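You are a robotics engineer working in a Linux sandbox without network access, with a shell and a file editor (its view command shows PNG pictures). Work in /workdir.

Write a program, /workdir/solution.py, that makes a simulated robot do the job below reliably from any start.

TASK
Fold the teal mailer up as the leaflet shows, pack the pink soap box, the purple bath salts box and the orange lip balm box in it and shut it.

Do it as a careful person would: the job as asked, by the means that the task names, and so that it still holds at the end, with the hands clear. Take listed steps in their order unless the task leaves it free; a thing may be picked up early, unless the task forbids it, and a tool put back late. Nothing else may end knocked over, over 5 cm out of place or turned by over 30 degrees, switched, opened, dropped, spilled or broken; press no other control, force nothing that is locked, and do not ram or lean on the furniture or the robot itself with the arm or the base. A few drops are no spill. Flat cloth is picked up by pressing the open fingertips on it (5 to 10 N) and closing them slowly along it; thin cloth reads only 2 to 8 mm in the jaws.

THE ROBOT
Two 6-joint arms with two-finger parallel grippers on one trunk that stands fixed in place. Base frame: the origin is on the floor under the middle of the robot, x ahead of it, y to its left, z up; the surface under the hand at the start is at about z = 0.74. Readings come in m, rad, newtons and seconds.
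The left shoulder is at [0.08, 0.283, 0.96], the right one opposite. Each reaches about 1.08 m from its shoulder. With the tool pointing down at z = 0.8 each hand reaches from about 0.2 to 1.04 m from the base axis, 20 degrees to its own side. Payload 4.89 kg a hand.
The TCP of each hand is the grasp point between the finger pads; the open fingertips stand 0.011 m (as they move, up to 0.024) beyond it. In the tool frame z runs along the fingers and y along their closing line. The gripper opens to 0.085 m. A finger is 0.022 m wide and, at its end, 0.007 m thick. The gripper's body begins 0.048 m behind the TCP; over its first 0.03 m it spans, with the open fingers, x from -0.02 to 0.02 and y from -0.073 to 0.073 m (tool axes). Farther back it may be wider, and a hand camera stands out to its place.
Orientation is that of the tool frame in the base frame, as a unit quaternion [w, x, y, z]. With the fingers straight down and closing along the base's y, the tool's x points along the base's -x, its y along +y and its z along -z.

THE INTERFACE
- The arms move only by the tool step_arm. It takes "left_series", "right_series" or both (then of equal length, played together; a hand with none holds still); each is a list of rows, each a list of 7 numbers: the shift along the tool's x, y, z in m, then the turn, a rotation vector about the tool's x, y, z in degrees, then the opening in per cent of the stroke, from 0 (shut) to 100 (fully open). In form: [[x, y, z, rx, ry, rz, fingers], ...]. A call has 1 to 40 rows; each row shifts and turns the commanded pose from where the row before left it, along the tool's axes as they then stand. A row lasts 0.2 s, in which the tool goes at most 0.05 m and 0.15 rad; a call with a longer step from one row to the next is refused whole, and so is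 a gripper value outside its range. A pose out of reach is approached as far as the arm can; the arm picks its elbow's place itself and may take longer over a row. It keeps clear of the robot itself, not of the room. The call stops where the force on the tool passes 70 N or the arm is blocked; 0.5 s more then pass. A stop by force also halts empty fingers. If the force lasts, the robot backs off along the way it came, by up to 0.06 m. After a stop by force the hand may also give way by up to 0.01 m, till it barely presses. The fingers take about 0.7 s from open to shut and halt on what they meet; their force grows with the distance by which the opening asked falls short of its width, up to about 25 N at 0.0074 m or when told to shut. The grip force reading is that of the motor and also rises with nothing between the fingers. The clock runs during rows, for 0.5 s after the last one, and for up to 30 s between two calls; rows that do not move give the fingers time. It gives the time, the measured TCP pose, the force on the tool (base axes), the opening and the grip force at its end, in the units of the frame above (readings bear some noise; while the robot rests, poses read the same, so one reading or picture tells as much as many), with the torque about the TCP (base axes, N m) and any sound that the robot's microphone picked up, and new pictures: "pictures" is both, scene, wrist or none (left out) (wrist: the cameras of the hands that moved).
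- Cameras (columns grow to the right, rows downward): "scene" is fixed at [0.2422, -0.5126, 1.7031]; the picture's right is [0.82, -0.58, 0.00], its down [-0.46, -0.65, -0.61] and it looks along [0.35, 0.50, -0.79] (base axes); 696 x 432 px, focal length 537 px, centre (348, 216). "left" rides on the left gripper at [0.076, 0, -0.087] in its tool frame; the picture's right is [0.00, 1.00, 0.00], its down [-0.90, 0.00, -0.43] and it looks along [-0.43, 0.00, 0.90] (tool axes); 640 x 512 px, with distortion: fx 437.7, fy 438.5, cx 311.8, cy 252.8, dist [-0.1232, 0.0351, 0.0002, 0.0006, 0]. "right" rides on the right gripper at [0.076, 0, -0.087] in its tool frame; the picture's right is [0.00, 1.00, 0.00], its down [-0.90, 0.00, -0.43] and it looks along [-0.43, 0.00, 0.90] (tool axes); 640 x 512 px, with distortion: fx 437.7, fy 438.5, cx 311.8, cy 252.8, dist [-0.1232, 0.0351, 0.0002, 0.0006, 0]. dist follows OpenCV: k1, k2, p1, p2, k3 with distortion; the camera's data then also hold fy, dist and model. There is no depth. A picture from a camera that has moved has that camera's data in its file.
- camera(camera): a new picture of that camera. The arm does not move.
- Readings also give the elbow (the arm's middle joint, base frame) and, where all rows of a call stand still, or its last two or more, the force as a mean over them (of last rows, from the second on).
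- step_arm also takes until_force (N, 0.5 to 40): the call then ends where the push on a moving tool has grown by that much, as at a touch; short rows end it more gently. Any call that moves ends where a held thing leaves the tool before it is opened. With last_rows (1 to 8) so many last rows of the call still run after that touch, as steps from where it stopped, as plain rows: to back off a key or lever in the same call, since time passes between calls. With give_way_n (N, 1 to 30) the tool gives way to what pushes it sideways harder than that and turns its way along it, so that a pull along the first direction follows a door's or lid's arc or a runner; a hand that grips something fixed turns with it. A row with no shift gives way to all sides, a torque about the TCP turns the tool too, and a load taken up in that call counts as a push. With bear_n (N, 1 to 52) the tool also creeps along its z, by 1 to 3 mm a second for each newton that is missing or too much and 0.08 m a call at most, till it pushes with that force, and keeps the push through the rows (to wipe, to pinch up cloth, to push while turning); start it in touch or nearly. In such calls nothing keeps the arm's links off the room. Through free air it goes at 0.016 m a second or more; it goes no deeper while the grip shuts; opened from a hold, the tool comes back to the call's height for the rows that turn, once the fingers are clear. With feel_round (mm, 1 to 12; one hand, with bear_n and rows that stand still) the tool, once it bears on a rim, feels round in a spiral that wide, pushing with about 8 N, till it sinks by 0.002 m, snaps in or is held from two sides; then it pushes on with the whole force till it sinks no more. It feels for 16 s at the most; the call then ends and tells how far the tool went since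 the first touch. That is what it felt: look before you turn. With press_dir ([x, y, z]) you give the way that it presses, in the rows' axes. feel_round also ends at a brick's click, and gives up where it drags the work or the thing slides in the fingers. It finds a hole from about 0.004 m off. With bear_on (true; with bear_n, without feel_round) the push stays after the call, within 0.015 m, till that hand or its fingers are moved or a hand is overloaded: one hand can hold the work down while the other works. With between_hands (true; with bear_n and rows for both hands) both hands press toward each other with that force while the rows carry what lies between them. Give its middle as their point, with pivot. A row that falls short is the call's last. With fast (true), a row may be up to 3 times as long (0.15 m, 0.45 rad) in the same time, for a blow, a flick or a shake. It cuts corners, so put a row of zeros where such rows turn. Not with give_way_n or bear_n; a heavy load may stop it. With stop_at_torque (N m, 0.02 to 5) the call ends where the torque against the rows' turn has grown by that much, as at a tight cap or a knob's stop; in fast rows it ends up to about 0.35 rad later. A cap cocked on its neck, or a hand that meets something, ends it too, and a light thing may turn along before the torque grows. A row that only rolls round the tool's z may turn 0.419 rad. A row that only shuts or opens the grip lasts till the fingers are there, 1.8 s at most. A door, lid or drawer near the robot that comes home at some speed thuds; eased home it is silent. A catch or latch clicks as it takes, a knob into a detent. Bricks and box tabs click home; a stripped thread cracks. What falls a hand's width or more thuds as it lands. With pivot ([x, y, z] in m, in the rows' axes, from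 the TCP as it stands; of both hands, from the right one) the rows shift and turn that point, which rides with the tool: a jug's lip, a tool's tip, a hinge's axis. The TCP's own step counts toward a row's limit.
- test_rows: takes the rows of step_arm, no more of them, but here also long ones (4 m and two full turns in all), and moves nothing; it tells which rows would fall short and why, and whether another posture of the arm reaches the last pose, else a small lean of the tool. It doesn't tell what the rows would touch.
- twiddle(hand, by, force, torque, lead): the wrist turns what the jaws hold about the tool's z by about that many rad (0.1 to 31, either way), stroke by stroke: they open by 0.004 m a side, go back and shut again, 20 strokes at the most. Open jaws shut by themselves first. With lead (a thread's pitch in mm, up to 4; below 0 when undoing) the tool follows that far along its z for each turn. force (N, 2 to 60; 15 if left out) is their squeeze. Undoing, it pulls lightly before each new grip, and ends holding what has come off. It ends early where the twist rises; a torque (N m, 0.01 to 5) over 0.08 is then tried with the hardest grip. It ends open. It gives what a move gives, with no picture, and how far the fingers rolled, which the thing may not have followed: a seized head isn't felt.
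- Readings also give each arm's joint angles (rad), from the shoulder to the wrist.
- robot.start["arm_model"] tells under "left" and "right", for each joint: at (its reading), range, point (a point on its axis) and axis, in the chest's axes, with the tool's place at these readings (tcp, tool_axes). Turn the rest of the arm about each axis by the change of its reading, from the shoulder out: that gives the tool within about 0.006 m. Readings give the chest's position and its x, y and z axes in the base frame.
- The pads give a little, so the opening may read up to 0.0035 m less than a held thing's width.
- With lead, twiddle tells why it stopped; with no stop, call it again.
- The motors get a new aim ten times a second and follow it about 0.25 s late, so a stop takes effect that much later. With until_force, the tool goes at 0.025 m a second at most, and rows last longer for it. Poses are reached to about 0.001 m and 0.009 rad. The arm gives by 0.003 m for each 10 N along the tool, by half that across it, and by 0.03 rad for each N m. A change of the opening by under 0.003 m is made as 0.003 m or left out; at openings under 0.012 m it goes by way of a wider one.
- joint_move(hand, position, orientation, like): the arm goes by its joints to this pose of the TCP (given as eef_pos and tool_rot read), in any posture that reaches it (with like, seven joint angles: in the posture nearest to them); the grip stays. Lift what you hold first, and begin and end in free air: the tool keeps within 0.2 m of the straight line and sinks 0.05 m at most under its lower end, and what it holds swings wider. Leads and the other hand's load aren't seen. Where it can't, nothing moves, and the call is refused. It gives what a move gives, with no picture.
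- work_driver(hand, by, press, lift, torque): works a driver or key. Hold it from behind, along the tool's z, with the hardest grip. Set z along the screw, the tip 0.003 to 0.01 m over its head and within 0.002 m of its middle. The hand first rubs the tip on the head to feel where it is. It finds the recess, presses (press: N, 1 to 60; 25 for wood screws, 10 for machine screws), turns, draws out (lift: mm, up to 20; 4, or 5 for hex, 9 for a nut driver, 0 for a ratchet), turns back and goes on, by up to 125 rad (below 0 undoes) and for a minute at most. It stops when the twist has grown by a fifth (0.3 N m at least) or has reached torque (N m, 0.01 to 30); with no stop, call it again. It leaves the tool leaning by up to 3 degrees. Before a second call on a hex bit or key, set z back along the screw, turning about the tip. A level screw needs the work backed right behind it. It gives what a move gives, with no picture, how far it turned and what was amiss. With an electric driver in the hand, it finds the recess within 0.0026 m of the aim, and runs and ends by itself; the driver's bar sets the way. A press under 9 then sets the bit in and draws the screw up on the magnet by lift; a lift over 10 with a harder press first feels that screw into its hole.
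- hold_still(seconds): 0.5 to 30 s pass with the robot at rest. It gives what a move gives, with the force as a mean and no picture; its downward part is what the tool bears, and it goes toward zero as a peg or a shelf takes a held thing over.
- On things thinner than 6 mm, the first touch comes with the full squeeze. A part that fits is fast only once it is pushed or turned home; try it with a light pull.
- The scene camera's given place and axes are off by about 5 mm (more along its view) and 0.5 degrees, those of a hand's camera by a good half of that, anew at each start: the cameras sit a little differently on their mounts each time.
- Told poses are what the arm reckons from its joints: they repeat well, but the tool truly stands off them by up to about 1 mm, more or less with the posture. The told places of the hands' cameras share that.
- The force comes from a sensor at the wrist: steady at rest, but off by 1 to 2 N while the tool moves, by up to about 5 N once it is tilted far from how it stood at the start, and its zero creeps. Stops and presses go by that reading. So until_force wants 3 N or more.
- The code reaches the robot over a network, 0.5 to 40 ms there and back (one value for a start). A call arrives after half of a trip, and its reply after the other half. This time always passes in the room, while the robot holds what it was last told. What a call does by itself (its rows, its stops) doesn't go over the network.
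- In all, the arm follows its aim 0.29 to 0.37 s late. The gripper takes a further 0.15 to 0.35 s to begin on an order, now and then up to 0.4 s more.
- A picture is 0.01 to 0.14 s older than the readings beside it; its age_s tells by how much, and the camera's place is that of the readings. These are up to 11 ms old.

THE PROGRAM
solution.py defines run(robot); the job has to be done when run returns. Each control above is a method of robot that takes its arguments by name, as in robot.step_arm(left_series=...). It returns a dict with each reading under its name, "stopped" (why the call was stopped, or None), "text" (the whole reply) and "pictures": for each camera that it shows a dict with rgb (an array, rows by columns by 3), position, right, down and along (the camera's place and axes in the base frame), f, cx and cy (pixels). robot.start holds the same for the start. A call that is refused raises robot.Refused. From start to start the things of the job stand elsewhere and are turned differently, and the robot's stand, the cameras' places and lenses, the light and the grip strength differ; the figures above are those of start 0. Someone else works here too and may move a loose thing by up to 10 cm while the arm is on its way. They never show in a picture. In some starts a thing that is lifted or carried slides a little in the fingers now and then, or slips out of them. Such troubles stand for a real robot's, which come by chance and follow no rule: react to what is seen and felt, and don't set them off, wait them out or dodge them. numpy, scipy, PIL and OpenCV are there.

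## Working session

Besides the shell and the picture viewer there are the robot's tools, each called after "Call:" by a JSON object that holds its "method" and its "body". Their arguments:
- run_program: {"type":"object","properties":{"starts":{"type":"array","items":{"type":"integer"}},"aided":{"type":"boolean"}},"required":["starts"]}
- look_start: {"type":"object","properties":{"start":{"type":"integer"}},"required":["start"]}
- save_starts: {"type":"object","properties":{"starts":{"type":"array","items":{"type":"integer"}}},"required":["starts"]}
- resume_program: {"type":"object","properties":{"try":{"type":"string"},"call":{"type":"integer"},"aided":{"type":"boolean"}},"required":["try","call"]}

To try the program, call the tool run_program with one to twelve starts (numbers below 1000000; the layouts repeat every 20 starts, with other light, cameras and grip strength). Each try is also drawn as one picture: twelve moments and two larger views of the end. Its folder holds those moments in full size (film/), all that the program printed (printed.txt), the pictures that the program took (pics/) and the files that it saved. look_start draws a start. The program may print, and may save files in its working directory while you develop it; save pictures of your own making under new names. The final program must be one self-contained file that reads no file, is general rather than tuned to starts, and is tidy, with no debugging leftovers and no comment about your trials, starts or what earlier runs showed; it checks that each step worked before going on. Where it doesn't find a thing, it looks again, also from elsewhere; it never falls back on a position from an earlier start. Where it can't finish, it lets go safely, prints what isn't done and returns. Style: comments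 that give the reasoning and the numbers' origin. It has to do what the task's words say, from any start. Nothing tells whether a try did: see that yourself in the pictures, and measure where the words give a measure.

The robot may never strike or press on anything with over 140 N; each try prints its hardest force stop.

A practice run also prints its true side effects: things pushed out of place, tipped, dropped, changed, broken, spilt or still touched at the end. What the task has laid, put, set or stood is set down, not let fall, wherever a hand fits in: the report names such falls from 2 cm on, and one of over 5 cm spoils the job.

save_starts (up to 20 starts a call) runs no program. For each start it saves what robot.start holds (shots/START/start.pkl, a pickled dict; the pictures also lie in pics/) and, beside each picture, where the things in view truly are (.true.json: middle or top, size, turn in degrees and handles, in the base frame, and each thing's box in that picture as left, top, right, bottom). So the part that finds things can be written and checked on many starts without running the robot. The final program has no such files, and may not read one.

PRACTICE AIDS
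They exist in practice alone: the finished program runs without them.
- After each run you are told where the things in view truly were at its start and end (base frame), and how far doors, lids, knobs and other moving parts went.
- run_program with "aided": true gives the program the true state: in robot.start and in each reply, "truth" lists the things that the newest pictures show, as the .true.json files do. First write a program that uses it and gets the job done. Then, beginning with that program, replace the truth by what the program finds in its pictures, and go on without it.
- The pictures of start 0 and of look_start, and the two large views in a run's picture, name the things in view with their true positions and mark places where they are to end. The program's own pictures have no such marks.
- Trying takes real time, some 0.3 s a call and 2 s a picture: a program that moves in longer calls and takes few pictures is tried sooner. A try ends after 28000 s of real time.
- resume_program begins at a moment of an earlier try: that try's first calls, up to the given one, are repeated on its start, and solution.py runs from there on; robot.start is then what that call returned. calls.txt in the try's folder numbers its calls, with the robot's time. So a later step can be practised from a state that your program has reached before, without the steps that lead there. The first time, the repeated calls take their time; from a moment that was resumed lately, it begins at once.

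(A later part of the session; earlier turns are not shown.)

```bash
cd /workdir && cat dev/model.py dev/dat.py dev/e.py; ls runs; for r in 036 037 038 039 040 041 042 043; do echo "### $r"; awk '/^def run/,0' runs/${r}_start19/solution.py; done
```

```text
"""Offline geometry: mailer panels, gripper boxes, arm capsules (mm in the mailer frame unless said)."""
import numpy as np, cv2, pickle
from scipy.spatial.transform import Rotation as Rot
def rot(ax,deg): ax=np.asarray(ax,float); return Rot.from_rotvec(ax/np.linalg.norm(ax)*np.radians(deg)).as_matrix()
def rect(a,b,c,d): return [(a,c),(b,c),(b,d),(a,d)]
PAN={'base':(None,None,None,rect(-93,93,-56.5,56.5)),
 'F':('base',(0,-56.5),(-1,0,0),rect(-91,91,-121.5,-56.5)),'B':('base',(0,56.5),(1,0,0),rect(-91,91,56.5,121.5)),
 'lid':('B',(0,121.5),(1,0,0),rect(-83,83,121.5,231)),
 'tuck':('lid',(0,231),(1,0,0),[(-77.5,231),(77.5,231),(77.5,268),(71,283.5),(56,290),(-56,290),(-71,283.5),(-77.5,268)])}
for n,s in(('L',-1),('R',1)):
    m=lambda P:[(s*a,b) for a,b in P]; ax=(0,-s,0)
    PAN[n+'o']=('base',(s*93,0),ax,m(rect(93,158.3,-58,58)))
    PAN[n+'t']=(n+'o',(s*158.3,0),ax,m(rect(158.3,165.3,-54,54)))
    PAN[n+'i']=(n+'t',(s*165.3,0),ax,m([(165.3,-54),(228.7,-51),(228.7,51),(165.3,54)]))
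    ear=[(90,60),(139,60),(142.5,64),(142.5,103.7),(117,118),(90,119.5)]
    PAN[n+'Be']=('B',(s*90,0),ax,m(ear)); PAN[n+'Fe']=('F',(s*90,0),ax,m([(a,-b) for a,b in ear]))
    PAN[n+'w']=('lid',(s*82,0),ax,m([(82,124),(92,125.5),(102,130),(112,138),(124,151),(138,171),(138,204.6),(82,224.5)]))
def panel_frames(A):
    T={'base':(np.eye(3),np.zeros(3))}
    for n,(par,h,ax,_) in PAN.items():
        if par:
            R=rot(ax,A.get(n,0)); h=np.array([h[0],h[1],1.5]); Rp,tp=T[par]; T[n]=(Rp@R,Rp@(h-R@h)+tp)
    return T
PTS={}
for n,v in PAN.items():
    P=np.array(v[3],float); pts=[]
    for a,b in zip(P,np.roll(P,-1,0)):
        k=int(np.linalg.norm(b-a)/2.5)+1; pts+=[a+(b-a)*i/k for i in range(k)]
    for x in np.arange(P[:,0].min(),P[:,0].max(),5):
        for y in np.arange(P[:,1].min(),P[:,1].max(),5):
            if cv2.pointPolygonTest(P.astype('f4'),(float(x),float(y)),False)>0: pts.append(np.array([x,y]))
    PTS[n]=np.c_[np.array(pts),np.full(len(pts),1.5)]
def tipz(w): return 11+np.sqrt(57.3**2-(w/2-5.4)**2)-43.7
def grip_boxes(w):
    """(name, centre, axes, half) in the tool frame with origin at the closed tip (24.2 mm past the TCP)."""
    B=[]; t=tipz(w)-24.2; I=np.eye(3)
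    def seg(name,a,b,hx,r):
        a=np.array([0,*a]);b=np.array([0,*b]);d=(b-a)/np.linalg.norm(b-a)
        B.append((name,(a+b)/2,np.column_stack([[1,0,0],np.cross(d,[1,0,0]),d]),np.array([hx,r,np.linalg.norm(b-a)/2+r*0.6])))
    for s,nm in((1,'+'),(-1,'-')):
        y=w/2
        B.append(('pad'+nm,np.array([0,s*(y+3),t-18.7]),I,np.array([11,3,18.7])))
        B.append(('fol'+nm,np.array([0,s*(y+9),t-26]),I,np.array([7,4,20])))
        seg('fol2'+nm,(s*(y+8),t-43),(s*(y+26),t-50),9,6.5)
        ang=np.arcsin((y-5.4)/57.3); k=(np.radians(40.3)-ang)
        ky,kz=30.6+31.5*np.cos(k)+4.1*np.sin(k),-108+31.5*np.sin(k)-4.1*np.cos(k)
        seg('coup'+nm,(s*(y+26),t-50),(s*ky,kz),14,6.5)
        seg('drv'+nm,(s*30.6,-108),(s*ky,kz),8,7)
        seg('link'+nm,(s*(y+7.5),t-44),(s*12.7,-101.5),19.5,6)
    B.append(('palm',np.array([0,0,-95]),I,np.array([15,32,25])))
    for a in (0,30,60): B.append(('body',np.array([0,0,-200]),rot([0,0,1],a),np.array([38,10.2,82]))); B.append(('body',np.array([0,0,-200]),rot([0,0,1],a+90),np.array([38,10.2,82])))
    B.append(('conn',np.array([-42,0,-122]),I,np.array([13,17,21])))
    B.append(('cam',np.array([83,0,-121]),rot([0,1,0],-25),np.array([13,17,13])))
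    B.append(('camarm',np.array([55,0,-134]),rot([0,1,0],-25),np.array([22,6,4])))
    return B
def dist_boxes(P,p,R,w):
    Q=(P-p)@R; out={}
    for n,c,A,h in grip_boxes(w):
        q=np.abs((Q-c)@A)-h; d=np.linalg.norm(np.maximum(q,0),axis=1)+np.minimum(q.max(1),0)
        out[n]=np.minimum(out.get(n,1e9),d)
    return out
def grip_points(p,R,w):
    g=np.array([[a,b,c] for a in(-1,0,1) for b in(-1,0,1) for c in(-1,-.5,0,.5,1)])
    return np.vstack([(c+(g*h)@A.T)@R.T+p for n,c,A,h in grip_boxes(w)])
def clearance(A,p,R,w,lim=8):
    T=panel_frames(A); res=[]
    names=list(PAN); P=np.vstack([PTS[n]@T[n][0].T+T[n][1] for n in names]); idx=np.cumsum([0]+[len(PTS[n]) for n in names])
    for part,d in dist_boxes(P,p,R,w).items():
        for i,n in enumerate(names):
            m=d[idx[i]:idx[i+1]].min()-1.5
            if m<lim: res.append((round(float(m),1),part,n))
    z=grip_points(p,R,w)[:,2].min()
    if z<lim: res.append((round(float(z),1),'any','table'))
    return sorted(res)
def hands_gap(a,b):
    return min(d.min() for d in dist_boxes(grip_points(*a),*b).values())
def render(A,hands,view=(-35,25),size=420,scale=1.0,centre=(0,20,80)):
    C=rot([1,0,0],view[1]-90)@rot([0,0,1],view[0]); im=np.full((size,size,3),235,'u1'); zb=np.full((size,size),-1e9)
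    def face(P,col):
        Q=(np.asarray(P)-centre)@C.T; n=np.cross(Q[1]-Q[0],Q[2]-Q[0]); 
        if np.linalg.norm(n)<1e-9: return
        n/=np.linalg.norm(n); xy=np.c_[size/2+Q[:,0]*scale,size/2-Q[:,1]*scale]
        if abs(n[2])<0.02: cv2.polylines(im,[xy.round().astype('i4')],True,(0,0,0)); return
        m=np.zeros((size,size),'u1'); cv2.fillPoly(m,[xy.round().astype('i4')],1); cv2.polylines(m,[xy.round().astype('i4')],True,2)
        yy,xx=np.nonzero(m); z=Q[0,2]-(n[0]*((xx-size/2)/scale-Q[0,0])+n[1]*((size/2-yy)/scale-Q[0,1]))/n[2]; z=np.clip(z,Q[:,2].min(),Q[:,2].max())
        ok=z>zb[yy,xx]; yy,xx=yy[ok],xx[ok]; zb[yy,xx]=z[ok]; im[yy,xx]=(np.array(col)*(0.55+0.45*abs(n[2])))[None]*np.where(m[yy,xx]==2,0.4,1)[:,None]
    T=panel_frames(A)
    for n,v in PAN.items(): face(np.c_[np.array(v[3]),np.full(len(v[3]),1.5)]@T[n][0].T+T[n][1],(190,190,40))
    for (p,R,w),col in zip(hands,((90,90,230),(90,170,230))):
        for n,c,Ax,h in grip_boxes(w):
            for k in range(3):
                for s in(-1,1):
                    q=np.zeros((4,3)); q[:,k]=s; q[:,(k+1)%3]=[-1,1,1,-1]; q[:,(k+2)%3]=[-1,-1,1,1]
                    face((c+(q*h)@Ax.T)@R.T+p,col)
    return im
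# ---- arm (metres, base frame)
AM=pickle.load(open('/workdir/shots/0/start.pkl','rb'))['arm_model']
def arm_fk(h,q):
    m=AM[h]; R=np.eye(3); t=np.zeros(3); pts=[]; axs=[]
    for i in (0,1,3,4,5,6):
        p=np.array(m['point'][i]); ax=np.array(m['axis'][i]); ax/=np.linalg.norm(ax)
        pts.append(R@p+t); axs.append(R@ax)
        Ri=Rot.from_rotvec(ax*(q[i]-m['at'][i])).as_matrix(); t=R@(p-Ri@p)+t; R=R@Ri
    o=np.array([0,0,0.96]); return np.array(pts)+o,np.array(axs),R@np.array(m['tcp'])+t+o,R@np.array(m['tool_axes']).T
def arm_ik(h,p,R,q0=None):
    q=np.array(AM[h]['at'] if q0 is None else q0,float); J=[0,1,3,4,5,6]
    for it in range(100):
        pts,axs,tcp,Rt=arm_fk(h,q); e=np.r_[p-tcp,0.3*Rot.from_matrix(R@Rt.T).as_rotvec()]
        if np.linalg.norm(e)<1e-4: break
        Jm=np.r_[np.cross(axs,tcp-pts).T,0.3*axs.T]; dq=Jm.T@np.linalg.solve(Jm@Jm.T+1e-4*np.eye(6),e); q[J]+=dq*min(1,0.2/np.abs(dq).max())
    return q,np.linalg.norm(e)
def arm_caps(h,q):
    pts,axs,tcp,R=arm_fk(h,q); w2=pts[5]-R[:,2]*0.1
    return [(pts[1],pts[2]+axs[2]*np.dot(pts[1]-pts[2],axs[2]),0.06),(pts[2],pts[3],0.045),(pts[3]-(pts[4]-pts[3])*0.25,pts[4],0.045),(pts[4]-(w2-pts[4])*0.25,w2,0.045),(w2-R[:,2]*0.02,tcp-R[:,2]*0.09,0.043)]
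def cap_pts(caps): return [(a+(b-a)*t,r) for a,b,r in caps for t in np.linspace(0,1,7)]
def arms_gap(qa,qb):
    A=cap_pts(arm_caps('left',qa));B=cap_pts(arm_caps('right',qb))
    return min(np.linalg.norm(a-b)-r-s for a,r in A for b,s in B)
import cv2,numpy as np,pickle,glob
def load(run):
    D,T=pickle.load(open(glob.glob(f'/workdir/runs/{run}/data.pkl')[0],'rb'))
    for d in D: d['cam']['rgb']=cv2.imdecode(d['cam']['rgb'],1)
    return D,T
def eye(target,dist,az,tilt):
    """tool pose whose camera sees target from azimuth az, tilt from the vertical, in the clear part of its picture"""
    l=np.tan(np.radians(tilt-17)); R=tool(az,*np.degrees(np.arctan([l*cosd(az),l*sind(az)])))
    c=np.array(target,float)+dist*np.array([sind(tilt)*cosd(az),sind(tilt)*sind(az),cosd(tilt)])
    return c+R@np.array([-76,0,87+24.2]),R,0
def run(robot):
    b=Bot(robot); D=[]
    def shot(tag,r):
        for c,p in r['pictures'].items():
            h=dict(p); h['rgb']=cv2.imencode('.png',p['rgb'])[1]
            D.append(dict(tag=tag,name=c,cam=h,truth=r['truth'],hands={k:[b.last[k+x] for x in('_eef_pos','_tool_rot','_width','_joint angles')] for k in(L,R_)}))
    def see(tag,way):
        try: b.path(way)
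        except RuntimeError: pass
        for h in way: r=robot.camera(camera=h); b.note(r); shot(tag,r)
    shot('start',robot.start)
    see('s1',{L:[eye([400,300,0],480,180,5)],R_:[eye([400,-170,0],480,180,5)]})
    see('s2',{L:[eye([750,300,0],500,180,20)],R_:[eye([750,-170,0],500,180,20)]})
    m=b.T['teal mailer']; c=np.array([*m['centre'][:2],0])*1000+rot(Z,m['yaw'])@[0,60,0]
    b.go(R_,[400,-300,330])
    see('c1',{L:[eye(c,400,180,15)]}); see('c2',{L:[eye(c,400,-80,15)]}); see('c3',{L:[eye(c,400,100,12)]})
    p=np.array([*b.T['pink soap box']['centre'][:2],0])*1000
    see('pink',{L:[eye(p,300,-130,32)]})
    b.path({L:[([350,350,330],tool(180))]})
    see('c1',{R_:[eye(c,420,-130,28)]}); see('c2',{R_:[eye(c,420,-60,28)]})
    for n in('purple bath salts box','orange lip balm box'):
        p=np.array([*b.T[n]['centre'][:2],0])*1000; see(n[:6],{R_:[eye(p,260,180,15)]})
    pickle.dump((D,b.T),open('data.pkl','wb'))
002_start5
003_start19
004_start19
005_start19
006_start19
007_start19
008_start19
009_start19
010_start19
011_start19
012_start19
013_start19
014_start19
015_start19
016_start19
017_start19
018_start19
019_start19
020_start19
021_start19
022_start19
023_start19
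024_start19
025_start19
026_start19
027_start19
028_start19
029_start19
030_start19
031_start19
032_start19
033_start19
034_start19
035_start19
036_start19
037_start19
038_start19
039_start19
040_start19
041_start19
042_start19
043_start19
044_start19
045_start19
046_start19
047_start19
048_start19
049_start19
050_start19
051_start19
052_start11
052_start15
052_start24
052_start26
052_start3
053_start11
053_start15
053_start3
### 036
def run(robot):
    b=Bot(robot)
    shift_box(b,R_,'purple bath salts box',(640,-80),0)
    b.go(L,[500,450,200]); drag(b,R_,(0.44,0.15),-90); front(b); back(b)
def ear_tip(su,sv,wall,a,rho=36,r=28,off=10):
    up=np.array([0,sv*cosd(wall),sind(wall)]); inn=np.array([0,-sv*sind(wall),cosd(wall)]); U=np.array([su,0,0.])
    return np.array([su*90,sv*56.5,1.5])+r*up+rho*(U*cosd(a)+inn*sind(a))+off*(U*sind(a)-inn*cosd(a))
def ear_way(su,sv,wall,top=150):
    way=[]; K=[-15,30,60,100,142]
    for a in list(np.linspace(-15 if sv>0 else -28,top,13))+[110,70]:
        if sv>0: cam,du,dv=[np.interp(a,K,k) for k in([90,75,60,40,30],[44,44,40,32,20],[0,-9,-20,-28,-28])]
        else: cam,du,dv=90,np.interp(a,[0,60],[8,15]),0
        way.append((a,(ear_tip(su,sv,wall,a,np.interp(a,[0,60],[42,37]),30,np.interp(a,[0,60],[13,10])),tool(-90+su*cam,su*du,dv),0)))
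    return way
def D2(a): return np.array([cosd(a),sind(a)])
def side_pose(su,q,tilt,w): return (np.array([su*q[0],0,q[1]]),tool(-90,su*tilt,0),w)
def raise_way(su):
    way=[]
    for a in np.linspace(12,92,28):
        tilt=25; depth=np.interp(a,[12,25,92],[24,27,22])
        q=np.array([93.3,1.5])+131*D2(a)+1.5*D2(a-90)-depth*D2(max(a,90-tilt))+np.interp(a,[50,70],[11,7])*D2(-tilt)
        way.append((a,side_pose(su,q,tilt,0)))
    return way
def roll_way(su,end=172):
    way=[]
    for f in np.linspace(0,end,36):
        hinge=np.array([93.3,1.5])+65*D2(91)+6.9*D2(91+min(f,90))
        rho=np.interp(f,[0,60,end],[42,42,44]); c=hinge+rho*D2(91+f)+1.5*D2(1+f)
        tilt=np.interp(f,[0,60,100,150],[25,25,22,0])
        # inner edge of the inner fingertip; its outer edge lies 5 mm further in and touches first until the panel is square to the tool
        tipin=c+np.interp(f,[70,110],[5,0])*D2(-tilt)
        w=np.interp(f,[0,15],[0,1])*max(0,(96.5-tipin[0])/cosd(tilt))+np.interp(f,[0,15,60,90],[0,8,8,0])
        way.append((f,side_pose(su,tipin+w/2*D2(-tilt),tilt,w)))
    return way
def hold(b,h,p,R,F=35,w=85,z=3,brace=(0,0)):
    z+=w/2*abs(R[2,1])+11*abs(R[2,0])
    b.path({h:[([p[0],p[1],z+30],R,w),([p[0],p[1],z+12],),([p[0],p[1],z+3],)]},step=30); b.bear(h,F)
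    b.off=np.zeros(3)
    for k in range(2):
        e=b.force(h)*[1,1,0]+[*brace,0]
        if np.linalg.norm(e)<2.5: break
        b.path({h:[(b.tip(h,True)+e/4,),(None,),(None,)]},bear_n=F,bear_on=True,press_dir=[float(x) for x in -R.T@Z]); b.off+=e/4
    b.say('hold',h)
def unhold(b,h,up=60):
    p=b.tip(h,True)-b.off; ax=-b.M.T@b.cmd[h][1][:,2]
    b.path({h:[(p+Z*14,),(p+Z*20,),(p+Z*20+ax*up,)]},step=20); b.cmd[h]=(b.pose(h)[0],b.cmd[h][1])
def scoop(b,h,f,legs):
    R=f.R(0); pd=[float(x) for x in -R.T@f.o]
    at=lambda a:f.h+f.r*f.dirn(a)+1.5*f.dirn(a+90)-3*Z+5*f.o
    p=at(0)+4*f.o
    b.path({h:[(p+Z*40,R,0),(p+Z*14,),(p+Z*7,),(p+Z*3,)]},step=30); b.bear(h,3,6)
    b.path({h:[(None,)]*(8 if legs[0][1]>10 else 14)},bear_n=legs[0][1]+1,press_dir=pd); b.say('edge',h)
    a0=0
    for a1,F in legs:
        d=(b.tip(h,True)-at(a0))*[1,1,0]; log('shift',d)
        b.path({h:[(at(a)+d,) for a in np.linspace(a0,a1,int((a1-a0)/3)+1)[1:]]},bear_n=F,press_dir=pd); b.say('lift',h); a0=a1
    b.path({h:[(at(a)+d+f.o*(a0-a)*0.2,) for a in np.linspace(a0,5,9)[1:]]}); b.say('rel',h)
def dwell(b,t): b.last=b.r.hold_still(seconds=t); b.n+=1; b.note(b.last)
def front(b):
    b.mailer(); RH=tool(90,0,25); b.path({L:[([-22,-125,100],tool(-180),0)],R_:[([0,20,60],RH,85)]})
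    hold(b,R_,(0,20),RH,brace=(0,-3))
    f=Flap((-22,-56.5),(0,-1),65,-180); scoop(b,L,f,[(42,12)])
    b.path({L:[f.at(8,30,5,30,-8),f.at(8,30,5,30)]+f.seq([(8,30,5,30),(20,30,13,30),(55,30,16,30),(90,30,16,26)],4)}); b.say('push')
    b.path({L:f.seq([(90,30,16,26),(142,42,16,24)],4)}); dwell(b,4); b.say('push')
    b.path({L:f.seq([(142,42,16,24),(66,20,16,40)],8)}); b.say('rel',L)
    b.by(L,[0,-20,50]); unhold(b,R_); b.say('done')
def back(b):
    b.mailer(); RH=tool(-90,0,-20)
    b.path({L:[([-200,-50,120],tool(-180),0),([-200,150,120],)],R_:[([0,20,120],),([0,160,120],RH,85)]})
    hold(b,R_,(0,160),RH,brace=(0,3)); b.go(L,[0,300,60])
    f=Flap((0,231),(0,1),59,-180); scoop(b,L,f,[(42,12)])
    t=15; unhold(b,R_,20); b.go(R_,[0,20,50],tool(-90)); hold(b,R_,(0,20),tool(-90)); b.mailer()
    e=np.array([174.5+59*cosd(t),59*sind(t)]); a=np.degrees(np.arctan2(e[1],e[0]))
    f=Flap((0,56.5),(0,1),np.hypot(*e),-180)
    b.path({L:[f.at(a,22,14,50,-8),f.at(a,22,14,50)]}); b.say('under',L)
    b.path({L:f.seq([(a,22,14,50,0),(15,22,20,50,1),(30,22,20,50,2),(65,15,22,50,2),],2.5)}); b.say('lift',L)
    b.path({L:f.seq([(65,15,22,50,2),(36,20,22,50,2)],4)}); b.say('lift',L)
    unhold(b,R_); b.path({R_:[([180,0,90],tool(0,20,0))]}); hold(b,R_,(180,0),tool(0,20,0)); b.mailer()
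    b.path({L:f.seq([(36,20,22,50),(90,10,22,50),(150,0,22,50)],3)}); dwell(b,4); b.say('push')
    b.path({L:f.seq([(150,0,22,50),(72,10,22,50)],5)}); b.say('rel')
    b.by(L,[0,0,60]); unhold(b,R_); b.say('done')
def park(b,h):
    su=1 if h==R_ else -1
    b.go(h,[su*210,-40,200],tool(-90+90*su))
< truncated lines 295-958 >
...),18)]}); b.say('lean',h)
    lock(b,h,su); unhold(b,g); b.look('scene'); b.say('end')
### 042
def run(robot):
    b=Bot(robot)
    shift_box(b,R_,'purple bath salts box',(640,-80),0)
    b.go(L,[500,450,200]); drag(b,R_,(0.44,0.15),-90); front(b); back(b)
def ear_tip(su,sv,wall,a,rho=36,r=28,off=10):
    up=np.array([0,sv*cosd(wall),sind(wall)]); inn=np.array([0,-sv*sind(wall),cosd(wall)]); U=np.array([su,0,0.])
    return np.array([su*90,sv*56.5,1.5])+r*up+rho*(U*cosd(a)+inn*sind(a))+off*(U*sind(a)-inn*cosd(a))
def ear_way(su,sv,wall,top=150):
    way=[]; K=[-15,30,60,100,142]
    for a in list(np.linspace(-15 if sv>0 else -28,top,13))+[110,70]:
        if sv>0: cam,du,dv=[np.interp(a,K,k) for k in([90,75,60,40,30],[44,44,40,32,20],[0,-9,-20,-28,-28])]
        else: cam,du,dv=90,np.interp(a,[0,60],[8,15]),0
        way.append((a,(ear_tip(su,sv,wall,a,np.interp(a,[0,60],[42,37]),30,np.interp(a,[0,60],[13,10])),tool(-90+su*cam,su*du,dv),0)))
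    return way
def D2(a): return np.array([cosd(a),sind(a)])
def side_pose(su,q,tilt,w): return (np.array([su*q[0],0,q[1]]),tool(-90,su*tilt,0),w)
def raise_way(su):
    way=[]
    for a in np.linspace(12,92,28):
        tilt=25; depth=np.interp(a,[12,25,92],[24,27,22])
        q=np.array([93.3,1.5])+131*D2(a)+1.5*D2(a-90)-depth*D2(max(a,90-tilt))+np.interp(a,[50,70],[11,7])*D2(-tilt)
        way.append((a,side_pose(su,q,tilt,0)))
    return way
def roll_way(su,end=172):
    way=[]
    for f in np.linspace(0,end,36):
        hinge=np.array([93.3,1.5])+65*D2(91)+6.9*D2(91+min(f,90))
        rho=np.interp(f,[0,60,end],[42,42,44]); c=hinge+rho*D2(91+f)+1.5*D2(1+f)
        tilt=np.interp(f,[0,60,100,150],[25,25,22,0])
        # inner edge of the inner fingertip; its outer edge lies 5 mm further in and touches first until the panel is square to the tool
        tipin=c+np.interp(f,[70,110],[5,0])*D2(-tilt)
        w=np.interp(f,[0,15],[0,1])*max(0,(96.5-tipin[0])/cosd(tilt))+np.interp(f,[0,15,60,90],[0,8,8,0])
        way.append((f,side_pose(su,tipin+w/2*D2(-tilt),tilt,w)))
    return way
def hold(b,h,p,R,F=35,w=85,z=3,brace=(0,0)):
    z+=w/2*abs(R[2,1])+11*abs(R[2,0])
    b.path({h:[([p[0],p[1],z+30],R,w),([p[0],p[1],z+12],),([p[0],p[1],z+3],)]},step=30); b.bear(h,F)
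    b.off=np.zeros(3)
    for k in range(2):
        e=b.force(h)*[1,1,0]+[*brace,0]
        if np.linalg.norm(e)<2.5: break
        b.path({h:[(b.tip(h,True)+e/4,),(None,),(None,)]},bear_n=F,bear_on=True,press_dir=[float(x) for x in -R.T@Z]); b.off+=e/4
    b.say('hold',h)
def unhold(b,h,up=60):
    p=b.tip(h,True)-b.off; ax=-b.M.T@b.cmd[h][1][:,2]
    b.path({h:[(p+Z*14,),(p+Z*20,),(p+Z*20+ax*up,)]},step=20); b.cmd[h]=(b.pose(h)[0],b.cmd[h][1])
def scoop(b,h,f,legs):
    R=f.R(0); pd=[float(x) for x in -R.T@f.o]
    at=lambda a:f.h+f.r*f.dirn(a)+1.5*f.dirn(a+90)-3*Z+5*f.o
    p=at(0)+4*f.o
    b.path({h:[(p+Z*40,R,0),(p+Z*14,),(p+Z*7,),(p+Z*3,)]},step=30); b.bear(h,3,6)
    b.path({h:[(None,)]*(8 if legs[0][1]>10 else 14)},bear_n=legs[0][1]+1,press_dir=pd); b.say('edge',h)
    a0=0
    for a1,F in legs:
        d=(b.tip(h,True)-at(a0))*[1,1,0]; log('shift',d)
        b.path({h:[(at(a)+d,) for a in np.linspace(a0,a1,int((a1-a0)/3)+1)[1:]]},bear_n=F,press_dir=pd); b.say('lift',h); a0=a1
    b.path({h:[(at(a)+d+f.o*(a0-a)*0.2,) for a in np.linspace(a0,5,9)[1:]]}); b.say('rel',h)
def dwell(b,t): b.last=b.r.hold_still(seconds=t); b.n+=1; b.note(b.last)
def front(b):
    b.mailer(); RH=tool(90,0,25); b.path({L:[([-22,-125,100],tool(-180),0)],R_:[([0,20,60],RH,85)]})
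    hold(b,R_,(0,20),RH,brace=(0,-3))
    f=Flap((-22,-56.5),(0,-1),65,-180); scoop(b,L,f,[(42,12)])
    b.path({L:[f.at(8,30,5,30,-8),f.at(8,30,5,30)]+f.seq([(8,30,5,30),(20,30,13,30),(55,30,16,30),(90,30,16,26)],4)}); b.say('push')
    b.path({L:f.seq([(90,30,16,26),(142,42,16,24)],4)}); dwell(b,4); b.say('push')
    b.path({L:f.seq([(142,42,16,24),(66,20,16,40)],8)}); b.say('rel',L)
    b.by(L,[0,-20,50]); unhold(b,R_); b.say('done')
def back(b):
    b.mailer(); RH=tool(-90,0,-20)
    b.path({L:[([-200,-50,120],tool(-180),0),([-200,150,120],)],R_:[([0,20,120],),([0,160,120],RH,85)]})
    hold(b,R_,(0,160),RH,brace=(0,3)); b.go(L,[0,300,60])
    f=Flap((0,231),(0,1),59,-180); scoop(b,L,f,[(42,12)])
    t=15; unhold(b,R_,20); b.go(R_,[0,20,50],tool(-90)); hold(b,R_,(0,20),tool(-90)); b.mailer()
    e=np.array([174.5+59*cosd(t),59*sind(t)]); a=np.degrees(np.arctan2(e[1],e[0]))
    f=Flap((0,56.5),(0,1),np.hypot(*e),-180)
    b.path({L:[f.at(a,22,14,50,-8),f.at(a,22,14,50)]}); b.say('under',L)
    b.path({L:f.seq([(a,22,14,50,0),(15,22,20,50,1),(30,22,20,50,2),(65,15,22,50,2),],2.5)}); b.say('lift',L)
    b.path({L:f.seq([(65,15,22,50,2),(36,20,22,50,2)],4)}); b.say('lift',L)
    unhold(b,R_); b.path({R_:[([180,0,90],tool(0,20,0))]}); hold(b,R_,(180,0),tool(0,20,0)); b.mailer()
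    b.path({L:f.seq([(36,20,22,50),(90,10,22,50),(150,0,22,50)],3)}); dwell(b,4); b.say('push')
    b.path({L:f.seq([(150,0,22,50),(72,10,22,50)],5)}); b.say('rel')
    b.by(L,[0,0,60]); unhold(b,R_); b.say('done')
def park(b,h):
    su=1 if h==R_ else -1
    b.go(h,[su*210,-40,200],tool(-90+90*su))
def ears(b,su,svs=(1,-1)):
    h,g=(R_,L) if su>0 else (L,R_); b.mailer()
    RH=tool(-90-90*su,-18*su,-2)
    if len(svs)>1: b.path({g:[([-su*70,-30,180],RH,24),([-su*50,-4,70],)]}); hold(b,g,(-38*su,0),RH,w=24); b.mailer()
    for sv in svs:
        W=[w for a,w in ear_way(su,sv,77,146)]; p,R,w=W[0]
        b.path({h:([([su*175,20,70],R,0),([su*170,p[1],45],)] if sv>0 else [([su*135,-60,100],R,0),(p+Z*50,)])+W[:13]},step=15); dwell(b,3); b.say('ear',h)
        b.path({h:W[13:]+[(W[-1][0]+[su*45,-sv*10,60],)]}); b.say('ear',h)
def side(b,su,sc=True):
    h,g=(R_,L) if su>0 else (L,R_); b.mailer()
    if sc: b.go(h,[su*235,0,80],tool(-90),0); b.look(h); f=Flap((161.7*su,0),(su,0),67,-90); scoop(b,h,f,[(15,8),(35,12),(54,12)])
    W=[w for a,w in raise_way(su)]
    b.path({h:[([su*242,0,5],W[0][1],0),([su*235,0,5],),([su*230,0,5],),([su*225,0,5],)]}); b.say('under',h)
    for i in (0,5,10): b.path({h:W[i:i+5]}); b.say('raise',h)
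    b.path({h:W[15:]}); b.say('raise',h)
    W=[w for a,w in roll_way(su)]
    for i in range(0,36,6):
        b.path({h:W[i:i+6]}); b.say('roll',h)
    b.go(h,[su*90,0,22],None,8); b.grip(h,0); b.look('scene'); b.say('pinch',h); log(b.last['text'][:0],b.last[h+'_grasp_force'])
    b.grip(h,30); b.say('open',h); b.by(h,[0,0,90]); b.say('up',h); b.look(h)

def slide(b,h,xy,yaw=-90,u=0):
    for k in range(4):
        b.mailer(); p=b.loc(np.array([xy[0],xy[1],0.74])); dy=near(yaw-b.yaw,0,360)
        if np.hypot(*p[:2])<8 and abs(dy)<4: break
        b.path({h:[([u,-15,110],tool(-90,0,-12),70),([u,-5,20],),([u,-5,12],),([u,-5,5],)]})
        b.bear(h,18); p[2]=b.tip(h)[2]
        b.go(h,p*[1.05,1.05,1]+[u,-5,0],rot(Z,dy)@tool(-90,0,-12),step=8,turn=0.05); b.say('slid',h)
        b.by(h,[0,0,120])
def txt(b): log([l for l in b.last['text'].split('\n') if not l.startswith(('left','right','chest','time_s','truth','head'))])
def run(robot):
    b=Bot(robot); b.look('scene'); b.mailer(); su=-1; h,g=L,R_; b.say('start')
    W=[w for a,w in roll_way(su)]
    for i in range(30,36):
        b.path({h:W[i:i+1]}); b.say('roll'); log(b.last['left_moment'],b.last['right_moment'],b.last['left_grasp_force'])
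        if np.linalg.norm(b.force(g))>50: break
    b.look(g); b.look(h)
### 043
def run(robot):
    b=Bot(robot)
    shift_box(b,R_,'purple bath salts box',(640,-80),0)
    b.go(L,[500,450,200]); drag(b,R_,(0.44,0.15),-90); front(b); back(b)
def ear_tip(su,sv,wall,a,rho=36,r=28,off=10):
    up=np.array([0,sv*cosd(wall),sind(wall)]); inn=np.array([0,-sv*sind(wall),cosd(wall)]); U=np.array([su,0,0.])
    return np.array([su*90,sv*56.5,1.5])+r*up+rho*(U*cosd(a)+inn*sind(a))+off*(U*sind(a)-inn*cosd(a))
def ear_way(su,sv,wall,top=150):
    way=[]; K=[-15,30,60,100,142]
    for a in list(np.linspace(-15 if sv>0 else -28,top,13))+[110,70]:
        if sv>0: cam,du,dv=[np.interp(a,K,k) for k in([90,75,60,40,30],[44,44,40,32,20],[0,-9,-20,-28,-28])]
        else: cam,du,dv=90,np.interp(a,[0,60],[8,15]),0
        way.append((a,(ear_tip(su,sv,wall,a,np.interp(a,[0,60],[42,37]),30,np.interp(a,[0,60],[13,10])),tool(-90+su*cam,su*du,dv),0)))
    return way
def D2(a): return np.array([cosd(a),sind(a)])
def side_pose(su,q,tilt,w): return (np.array([su*q[0],0,q[1]]),tool(-90,su*tilt,0),w)
def raise_way(su):
    way=[]
    for a in np.linspace(12,92,28):
        tilt=25; depth=np.interp(a,[12,25,92],[24,27,22])
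        q=np.array([93.3,1.5])+131*D2(a)+1.5*D2(a-90)-depth*D2(max(a,90-tilt))+np.interp(a,[50,70],[11,7])*D2(-tilt)
        way.append((a,side_pose(su,q,tilt,0)))
    return way
def roll_way(su,end=172):
    way=[]
    for f in np.linspace(0,end,36):
        hinge=np.array([93.3,1.5])+65*D2(91)+6.9*D2(91+min(f,90))
        rho=np.interp(f,[0,60,end],[42,42,44]); c=hinge+rho*D2(91+f)+1.5*D2(1+f)
        tilt=np.interp(f,[0,60,100,150],[25,25,22,0])
        # inner edge of the inner fingertip; its outer edge lies 5 mm further in and touches first until the panel is square to the tool
        tipin=c+np.interp(f,[70,110],[5,0])*D2(-tilt)
        w=np.interp(f,[0,15],[0,1])*max(0,(96.5-tipin[0])/cosd(tilt))+np.interp(f,[0,15,60,90],[0,8,8,0])
        way.append((f,side_pose(su,tipin+w/2*D2(-tilt),tilt,w)))
    return way
def hold(b,h,p,R,F=35,w=85,z=3,brace=(0,0)):
    z+=w/2*abs(R[2,1])+11*abs(R[2,0])
    b.path({h:[([p[0],p[1],z+30],R,w),([p[0],p[1],z+12],),([p[0],p[1],z+3],)]},step=30); b.bear(h,F)
    b.off=np.zeros(3)
    for k in range(2):
        e=b.force(h)*[1,1,0]+[*brace,0]
        if np.linalg.norm(e)<2.5: break
        b.path({h:[(b.tip(h,True)+e/4,),(None,),(None,)]},bear_n=F,bear_on=True,press_dir=[float(x) for x in -R.T@Z]); b.off+=e/4
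    b.say('hold',h)
def unhold(b,h,up=60):
    p=b.tip(h,True)-b.off; ax=-b.M.T@b.cmd[h][1][:,2]
    b.path({h:[(p+Z*14,),(p+Z*20,),(p+Z*20+ax*up,)]},step=20); b.cmd[h]=(b.pose(h)[0],b.cmd[h][1])
def scoop(b,h,f,legs):
    R=f.R(0); pd=[float(x) for x in -R.T@f.o]
    at=lambda a:f.h+f.r*f.dirn(a)+1.5*f.dirn(a+90)-3*Z+5*f.o
    p=at(0)+4*f.o
    b.path({h:[(p+Z*40,R,0),(p+Z*14,),(p+Z*7,),(p+Z*3,)]},step=30); b.bear(h,3,6)
    b.path({h:[(None,)]*(8 if legs[0][1]>10 else 14)},bear_n=legs[0][1]+1,press_dir=pd); b.say('edge',h)
    a0=0
    for a1,F in legs:
        d=(b.tip(h,True)-at(a0))*[1,1,0]; log('shift',d)
        b.path({h:[(at(a)+d,) for a in np.linspace(a0,a1,int((a1-a0)/3)+1)[1:]]},bear_n=F,press_dir=pd); b.say('lift',h); a0=a1
    b.path({h:[(at(a)+d+f.o*(a0-a)*0.2,) for a in np.linspace(a0,5,9)[1:]]}); b.say('rel',h)
def dwell(b,t): b.last=b.r.hold_still(seconds=t); b.n+=1; b.note(b.last)
def front(b):
    b.mailer(); RH=tool(90,0,25); b.path({L:[([-22,-125,100],tool(-180),0)],R_:[([0,20,60],RH,85)]})
    hold(b,R_,(0,20),RH,brace=(0,-3))
    f=Flap((-22,-56.5),(0,-1),65,-180); scoop(b,L,f,[(42,12)])
    b.path({L:[f.at(8,30,5,30,-8),f.at(8,30,5,30)]+f.seq([(8,30,5,30),(20,30,13,30),(55,30,16,30),(90,30,16,26)],4)}); b.say('push')
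    b.path({L:f.seq([(90,30,16,26),(142,42,16,24)],4)}); dwell(b,4); b.say('push')
    b.path({L:f.seq([(142,42,16,24),(66,20,16,40)],8)}); b.say('rel',L)
    b.by(L,[0,-20,50]); unhold(b,R_); b.say('done')
def back(b):
    b.mailer(); RH=tool(-90,0,-20)
    b.path({L:[([-200,-50,120],tool(-180),0),([-200,150,120],)],R_:[([0,20,120],),([0,160,120],RH,85)]})
    hold(b,R_,(0,160),RH,brace=(0,3)); b.go(L,[0,300,60])
    f=Flap((0,231),(0,1),59,-180); scoop(b,L,f,[(42,12)])
    t=15; unhold(b,R_,20); b.go(R_,[0,20,50],tool(-90)); hold(b,R_,(0,20),tool(-90)); b.mailer()
    e=np.array([174.5+59*cosd(t),59*sind(t)]); a=np.degrees(np.arctan2(e[1],e[0]))
    f=Flap((0,56.5),(0,1),np.hypot(*e),-180)
    b.path({L:[f.at(a,22,14,50,-8),f.at(a,22,14,50)]}); b.say('under',L)
    b.path({L:f.seq([(a,22,14,50,0),(15,22,20,50,1),(30,22,20,50,2),(65,15,22,50,2),],2.5)}); b.say('lift',L)
    b.path({L:f.seq([(65,15,22,50,2),(36,20,22,50,2)],4)}); b.say('lift',L)
    unhold(b,R_); b.path({R_:[([180,0,90],tool(0,20,0))]}); hold(b,R_,(180,0),tool(0,20,0)); b.mailer()
    b.path({L:f.seq([(36,20,22,50),(90,10,22,50),(150,0,22,50)],3)}); dwell(b,4); b.say('push')
    b.path({L:f.seq([(150,0,22,50),(72,10,22,50)],5)}); b.say('rel')
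    b.by(L,[0,0,60]); unhold(b,R_); b.say('done')
def park(b,h):
    su=1 if h==R_ else -1
    b.go(h,[su*210,-40,200],tool(-90+90*su))
def ears(b,su,svs=(1,-1)):
    h,g=(R_,L) if su>0 else (L,R_); b.mailer()
    RH=tool(-90-90*su,-18*su,-2)
    if len(svs)>1: b.path({g:[([-su*70,-30,180],RH,24),([-su*50,-4,70],)]}); hold(b,g,(-38*su,0),RH,w=24); b.mailer()
    for sv in svs:
        W=[w for a,w in ear_way(su,sv,77,146)]; p,R,w=W[0]
        b.path({h:([([su*175,20,70],R,0),([su*170,p[1],45],)] if sv>0 else [([su*135,-60,100],R,0),(p+Z*50,)])+W[:13]},step=15); dwell(b,3); b.say('ear',h)
        b.path({h:W[13:]+[(W[-1][0]+[su*45,-sv*10,60],)]}); b.say('ear',h)
def side(b,su,sc=True):
    h,g=(R_,L) if su>0 else (L,R_); b.mailer()
    if sc: b.go(h,[su*235,0,80],tool(-90),0); b.look(h); f=Flap((161.7*su,0),(su,0),67,-90); scoop(b,h,f,[(15,8),(35,12),(54,12)])
    W=[w for a,w in raise_way(su)]
    b.path({h:[([su*242,0,5],W[0][1],0),([su*235,0,5],),([su*230,0,5],),([su*225,0,5],)]}); b.say('under',h)
    for i in (0,5,10): b.path({h:W[i:i+5]}); b.say('raise',h)
    b.path({h:W[15:]}); b.say('raise',h)
    W=[w for a,w in roll_way(su)]
    for i in range(0,36,6):
        b.path({h:W[i:i+6]}); b.say('roll',h)
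    b.go(h,[su*90,0,22],None,8); b.grip(h,0); b.look('scene'); b.say('pinch',h); log(b.last['text'][:0],b.last[h+'_grasp_force'])
    b.grip(h,30); b.say('open',h); b.by(h,[0,0,90]); b.say('up',h); b.look(h)

def slide(b,h,xy,yaw=-90,u=0):
    for k in range(4):
        b.mailer(); p=b.loc(np.array([xy[0],xy[1],0.74])); dy=near(yaw-b.yaw,0,360)
        if np.hypot(*p[:2])<8 and abs(dy)<4: break
        b.path({h:[([u,-15,110],tool(-90,0,-12),70),([u,-5,20],),([u,-5,12],),([u,-5,5],)]})
        b.bear(h,18); p[2]=b.tip(h)[2]
        b.go(h,p*[1.05,1.05,1]+[u,-5,0],rot(Z,dy)@tool(-90,0,-12),step=8,turn=0.05); b.say('slid',h)
        b.by(h,[0,0,120])
def txt(b): log([l for l in b.last['text'].split('\n') if not l.startswith(('left','right','chest','time_s','truth','head'))])
def run(robot):
    b=Bot(robot); b.look('scene'); b.mailer(); su=-1; h,g=L,R_; b.say('start'); b.off=np.zeros(3)
    b.go(h,[su*86,0,23],tool(-90),17); b.say('close')
    b.go(h,[su*88,0,23],tool(-90),13); b.say('close')
    b.go(h,[su*90,0,23],tool(-90),5); b.say('pinch')
    if 'click' not in b.last['text']:
        R=tool(-90,0,-32); b.grip(h,15); b.go(h,[su*89,10,24],R); b.say('lean'); b.grip(h,6); b.say('pinch')
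        for k in range(4):
            b.bear(h,50,10); b.say('down',h)
            if 'click' in b.last['text']: break
        p=b.tip(h); b.go(h,p+Z*17); b.cmd[h]=(b.pose(h)[0],b.cmd[h][1])
    b.grip(h,30); b.say('open',h); b.by(h,[0,-20,70]); unhold(b,g); b.look('scene'); b.say('end')
```

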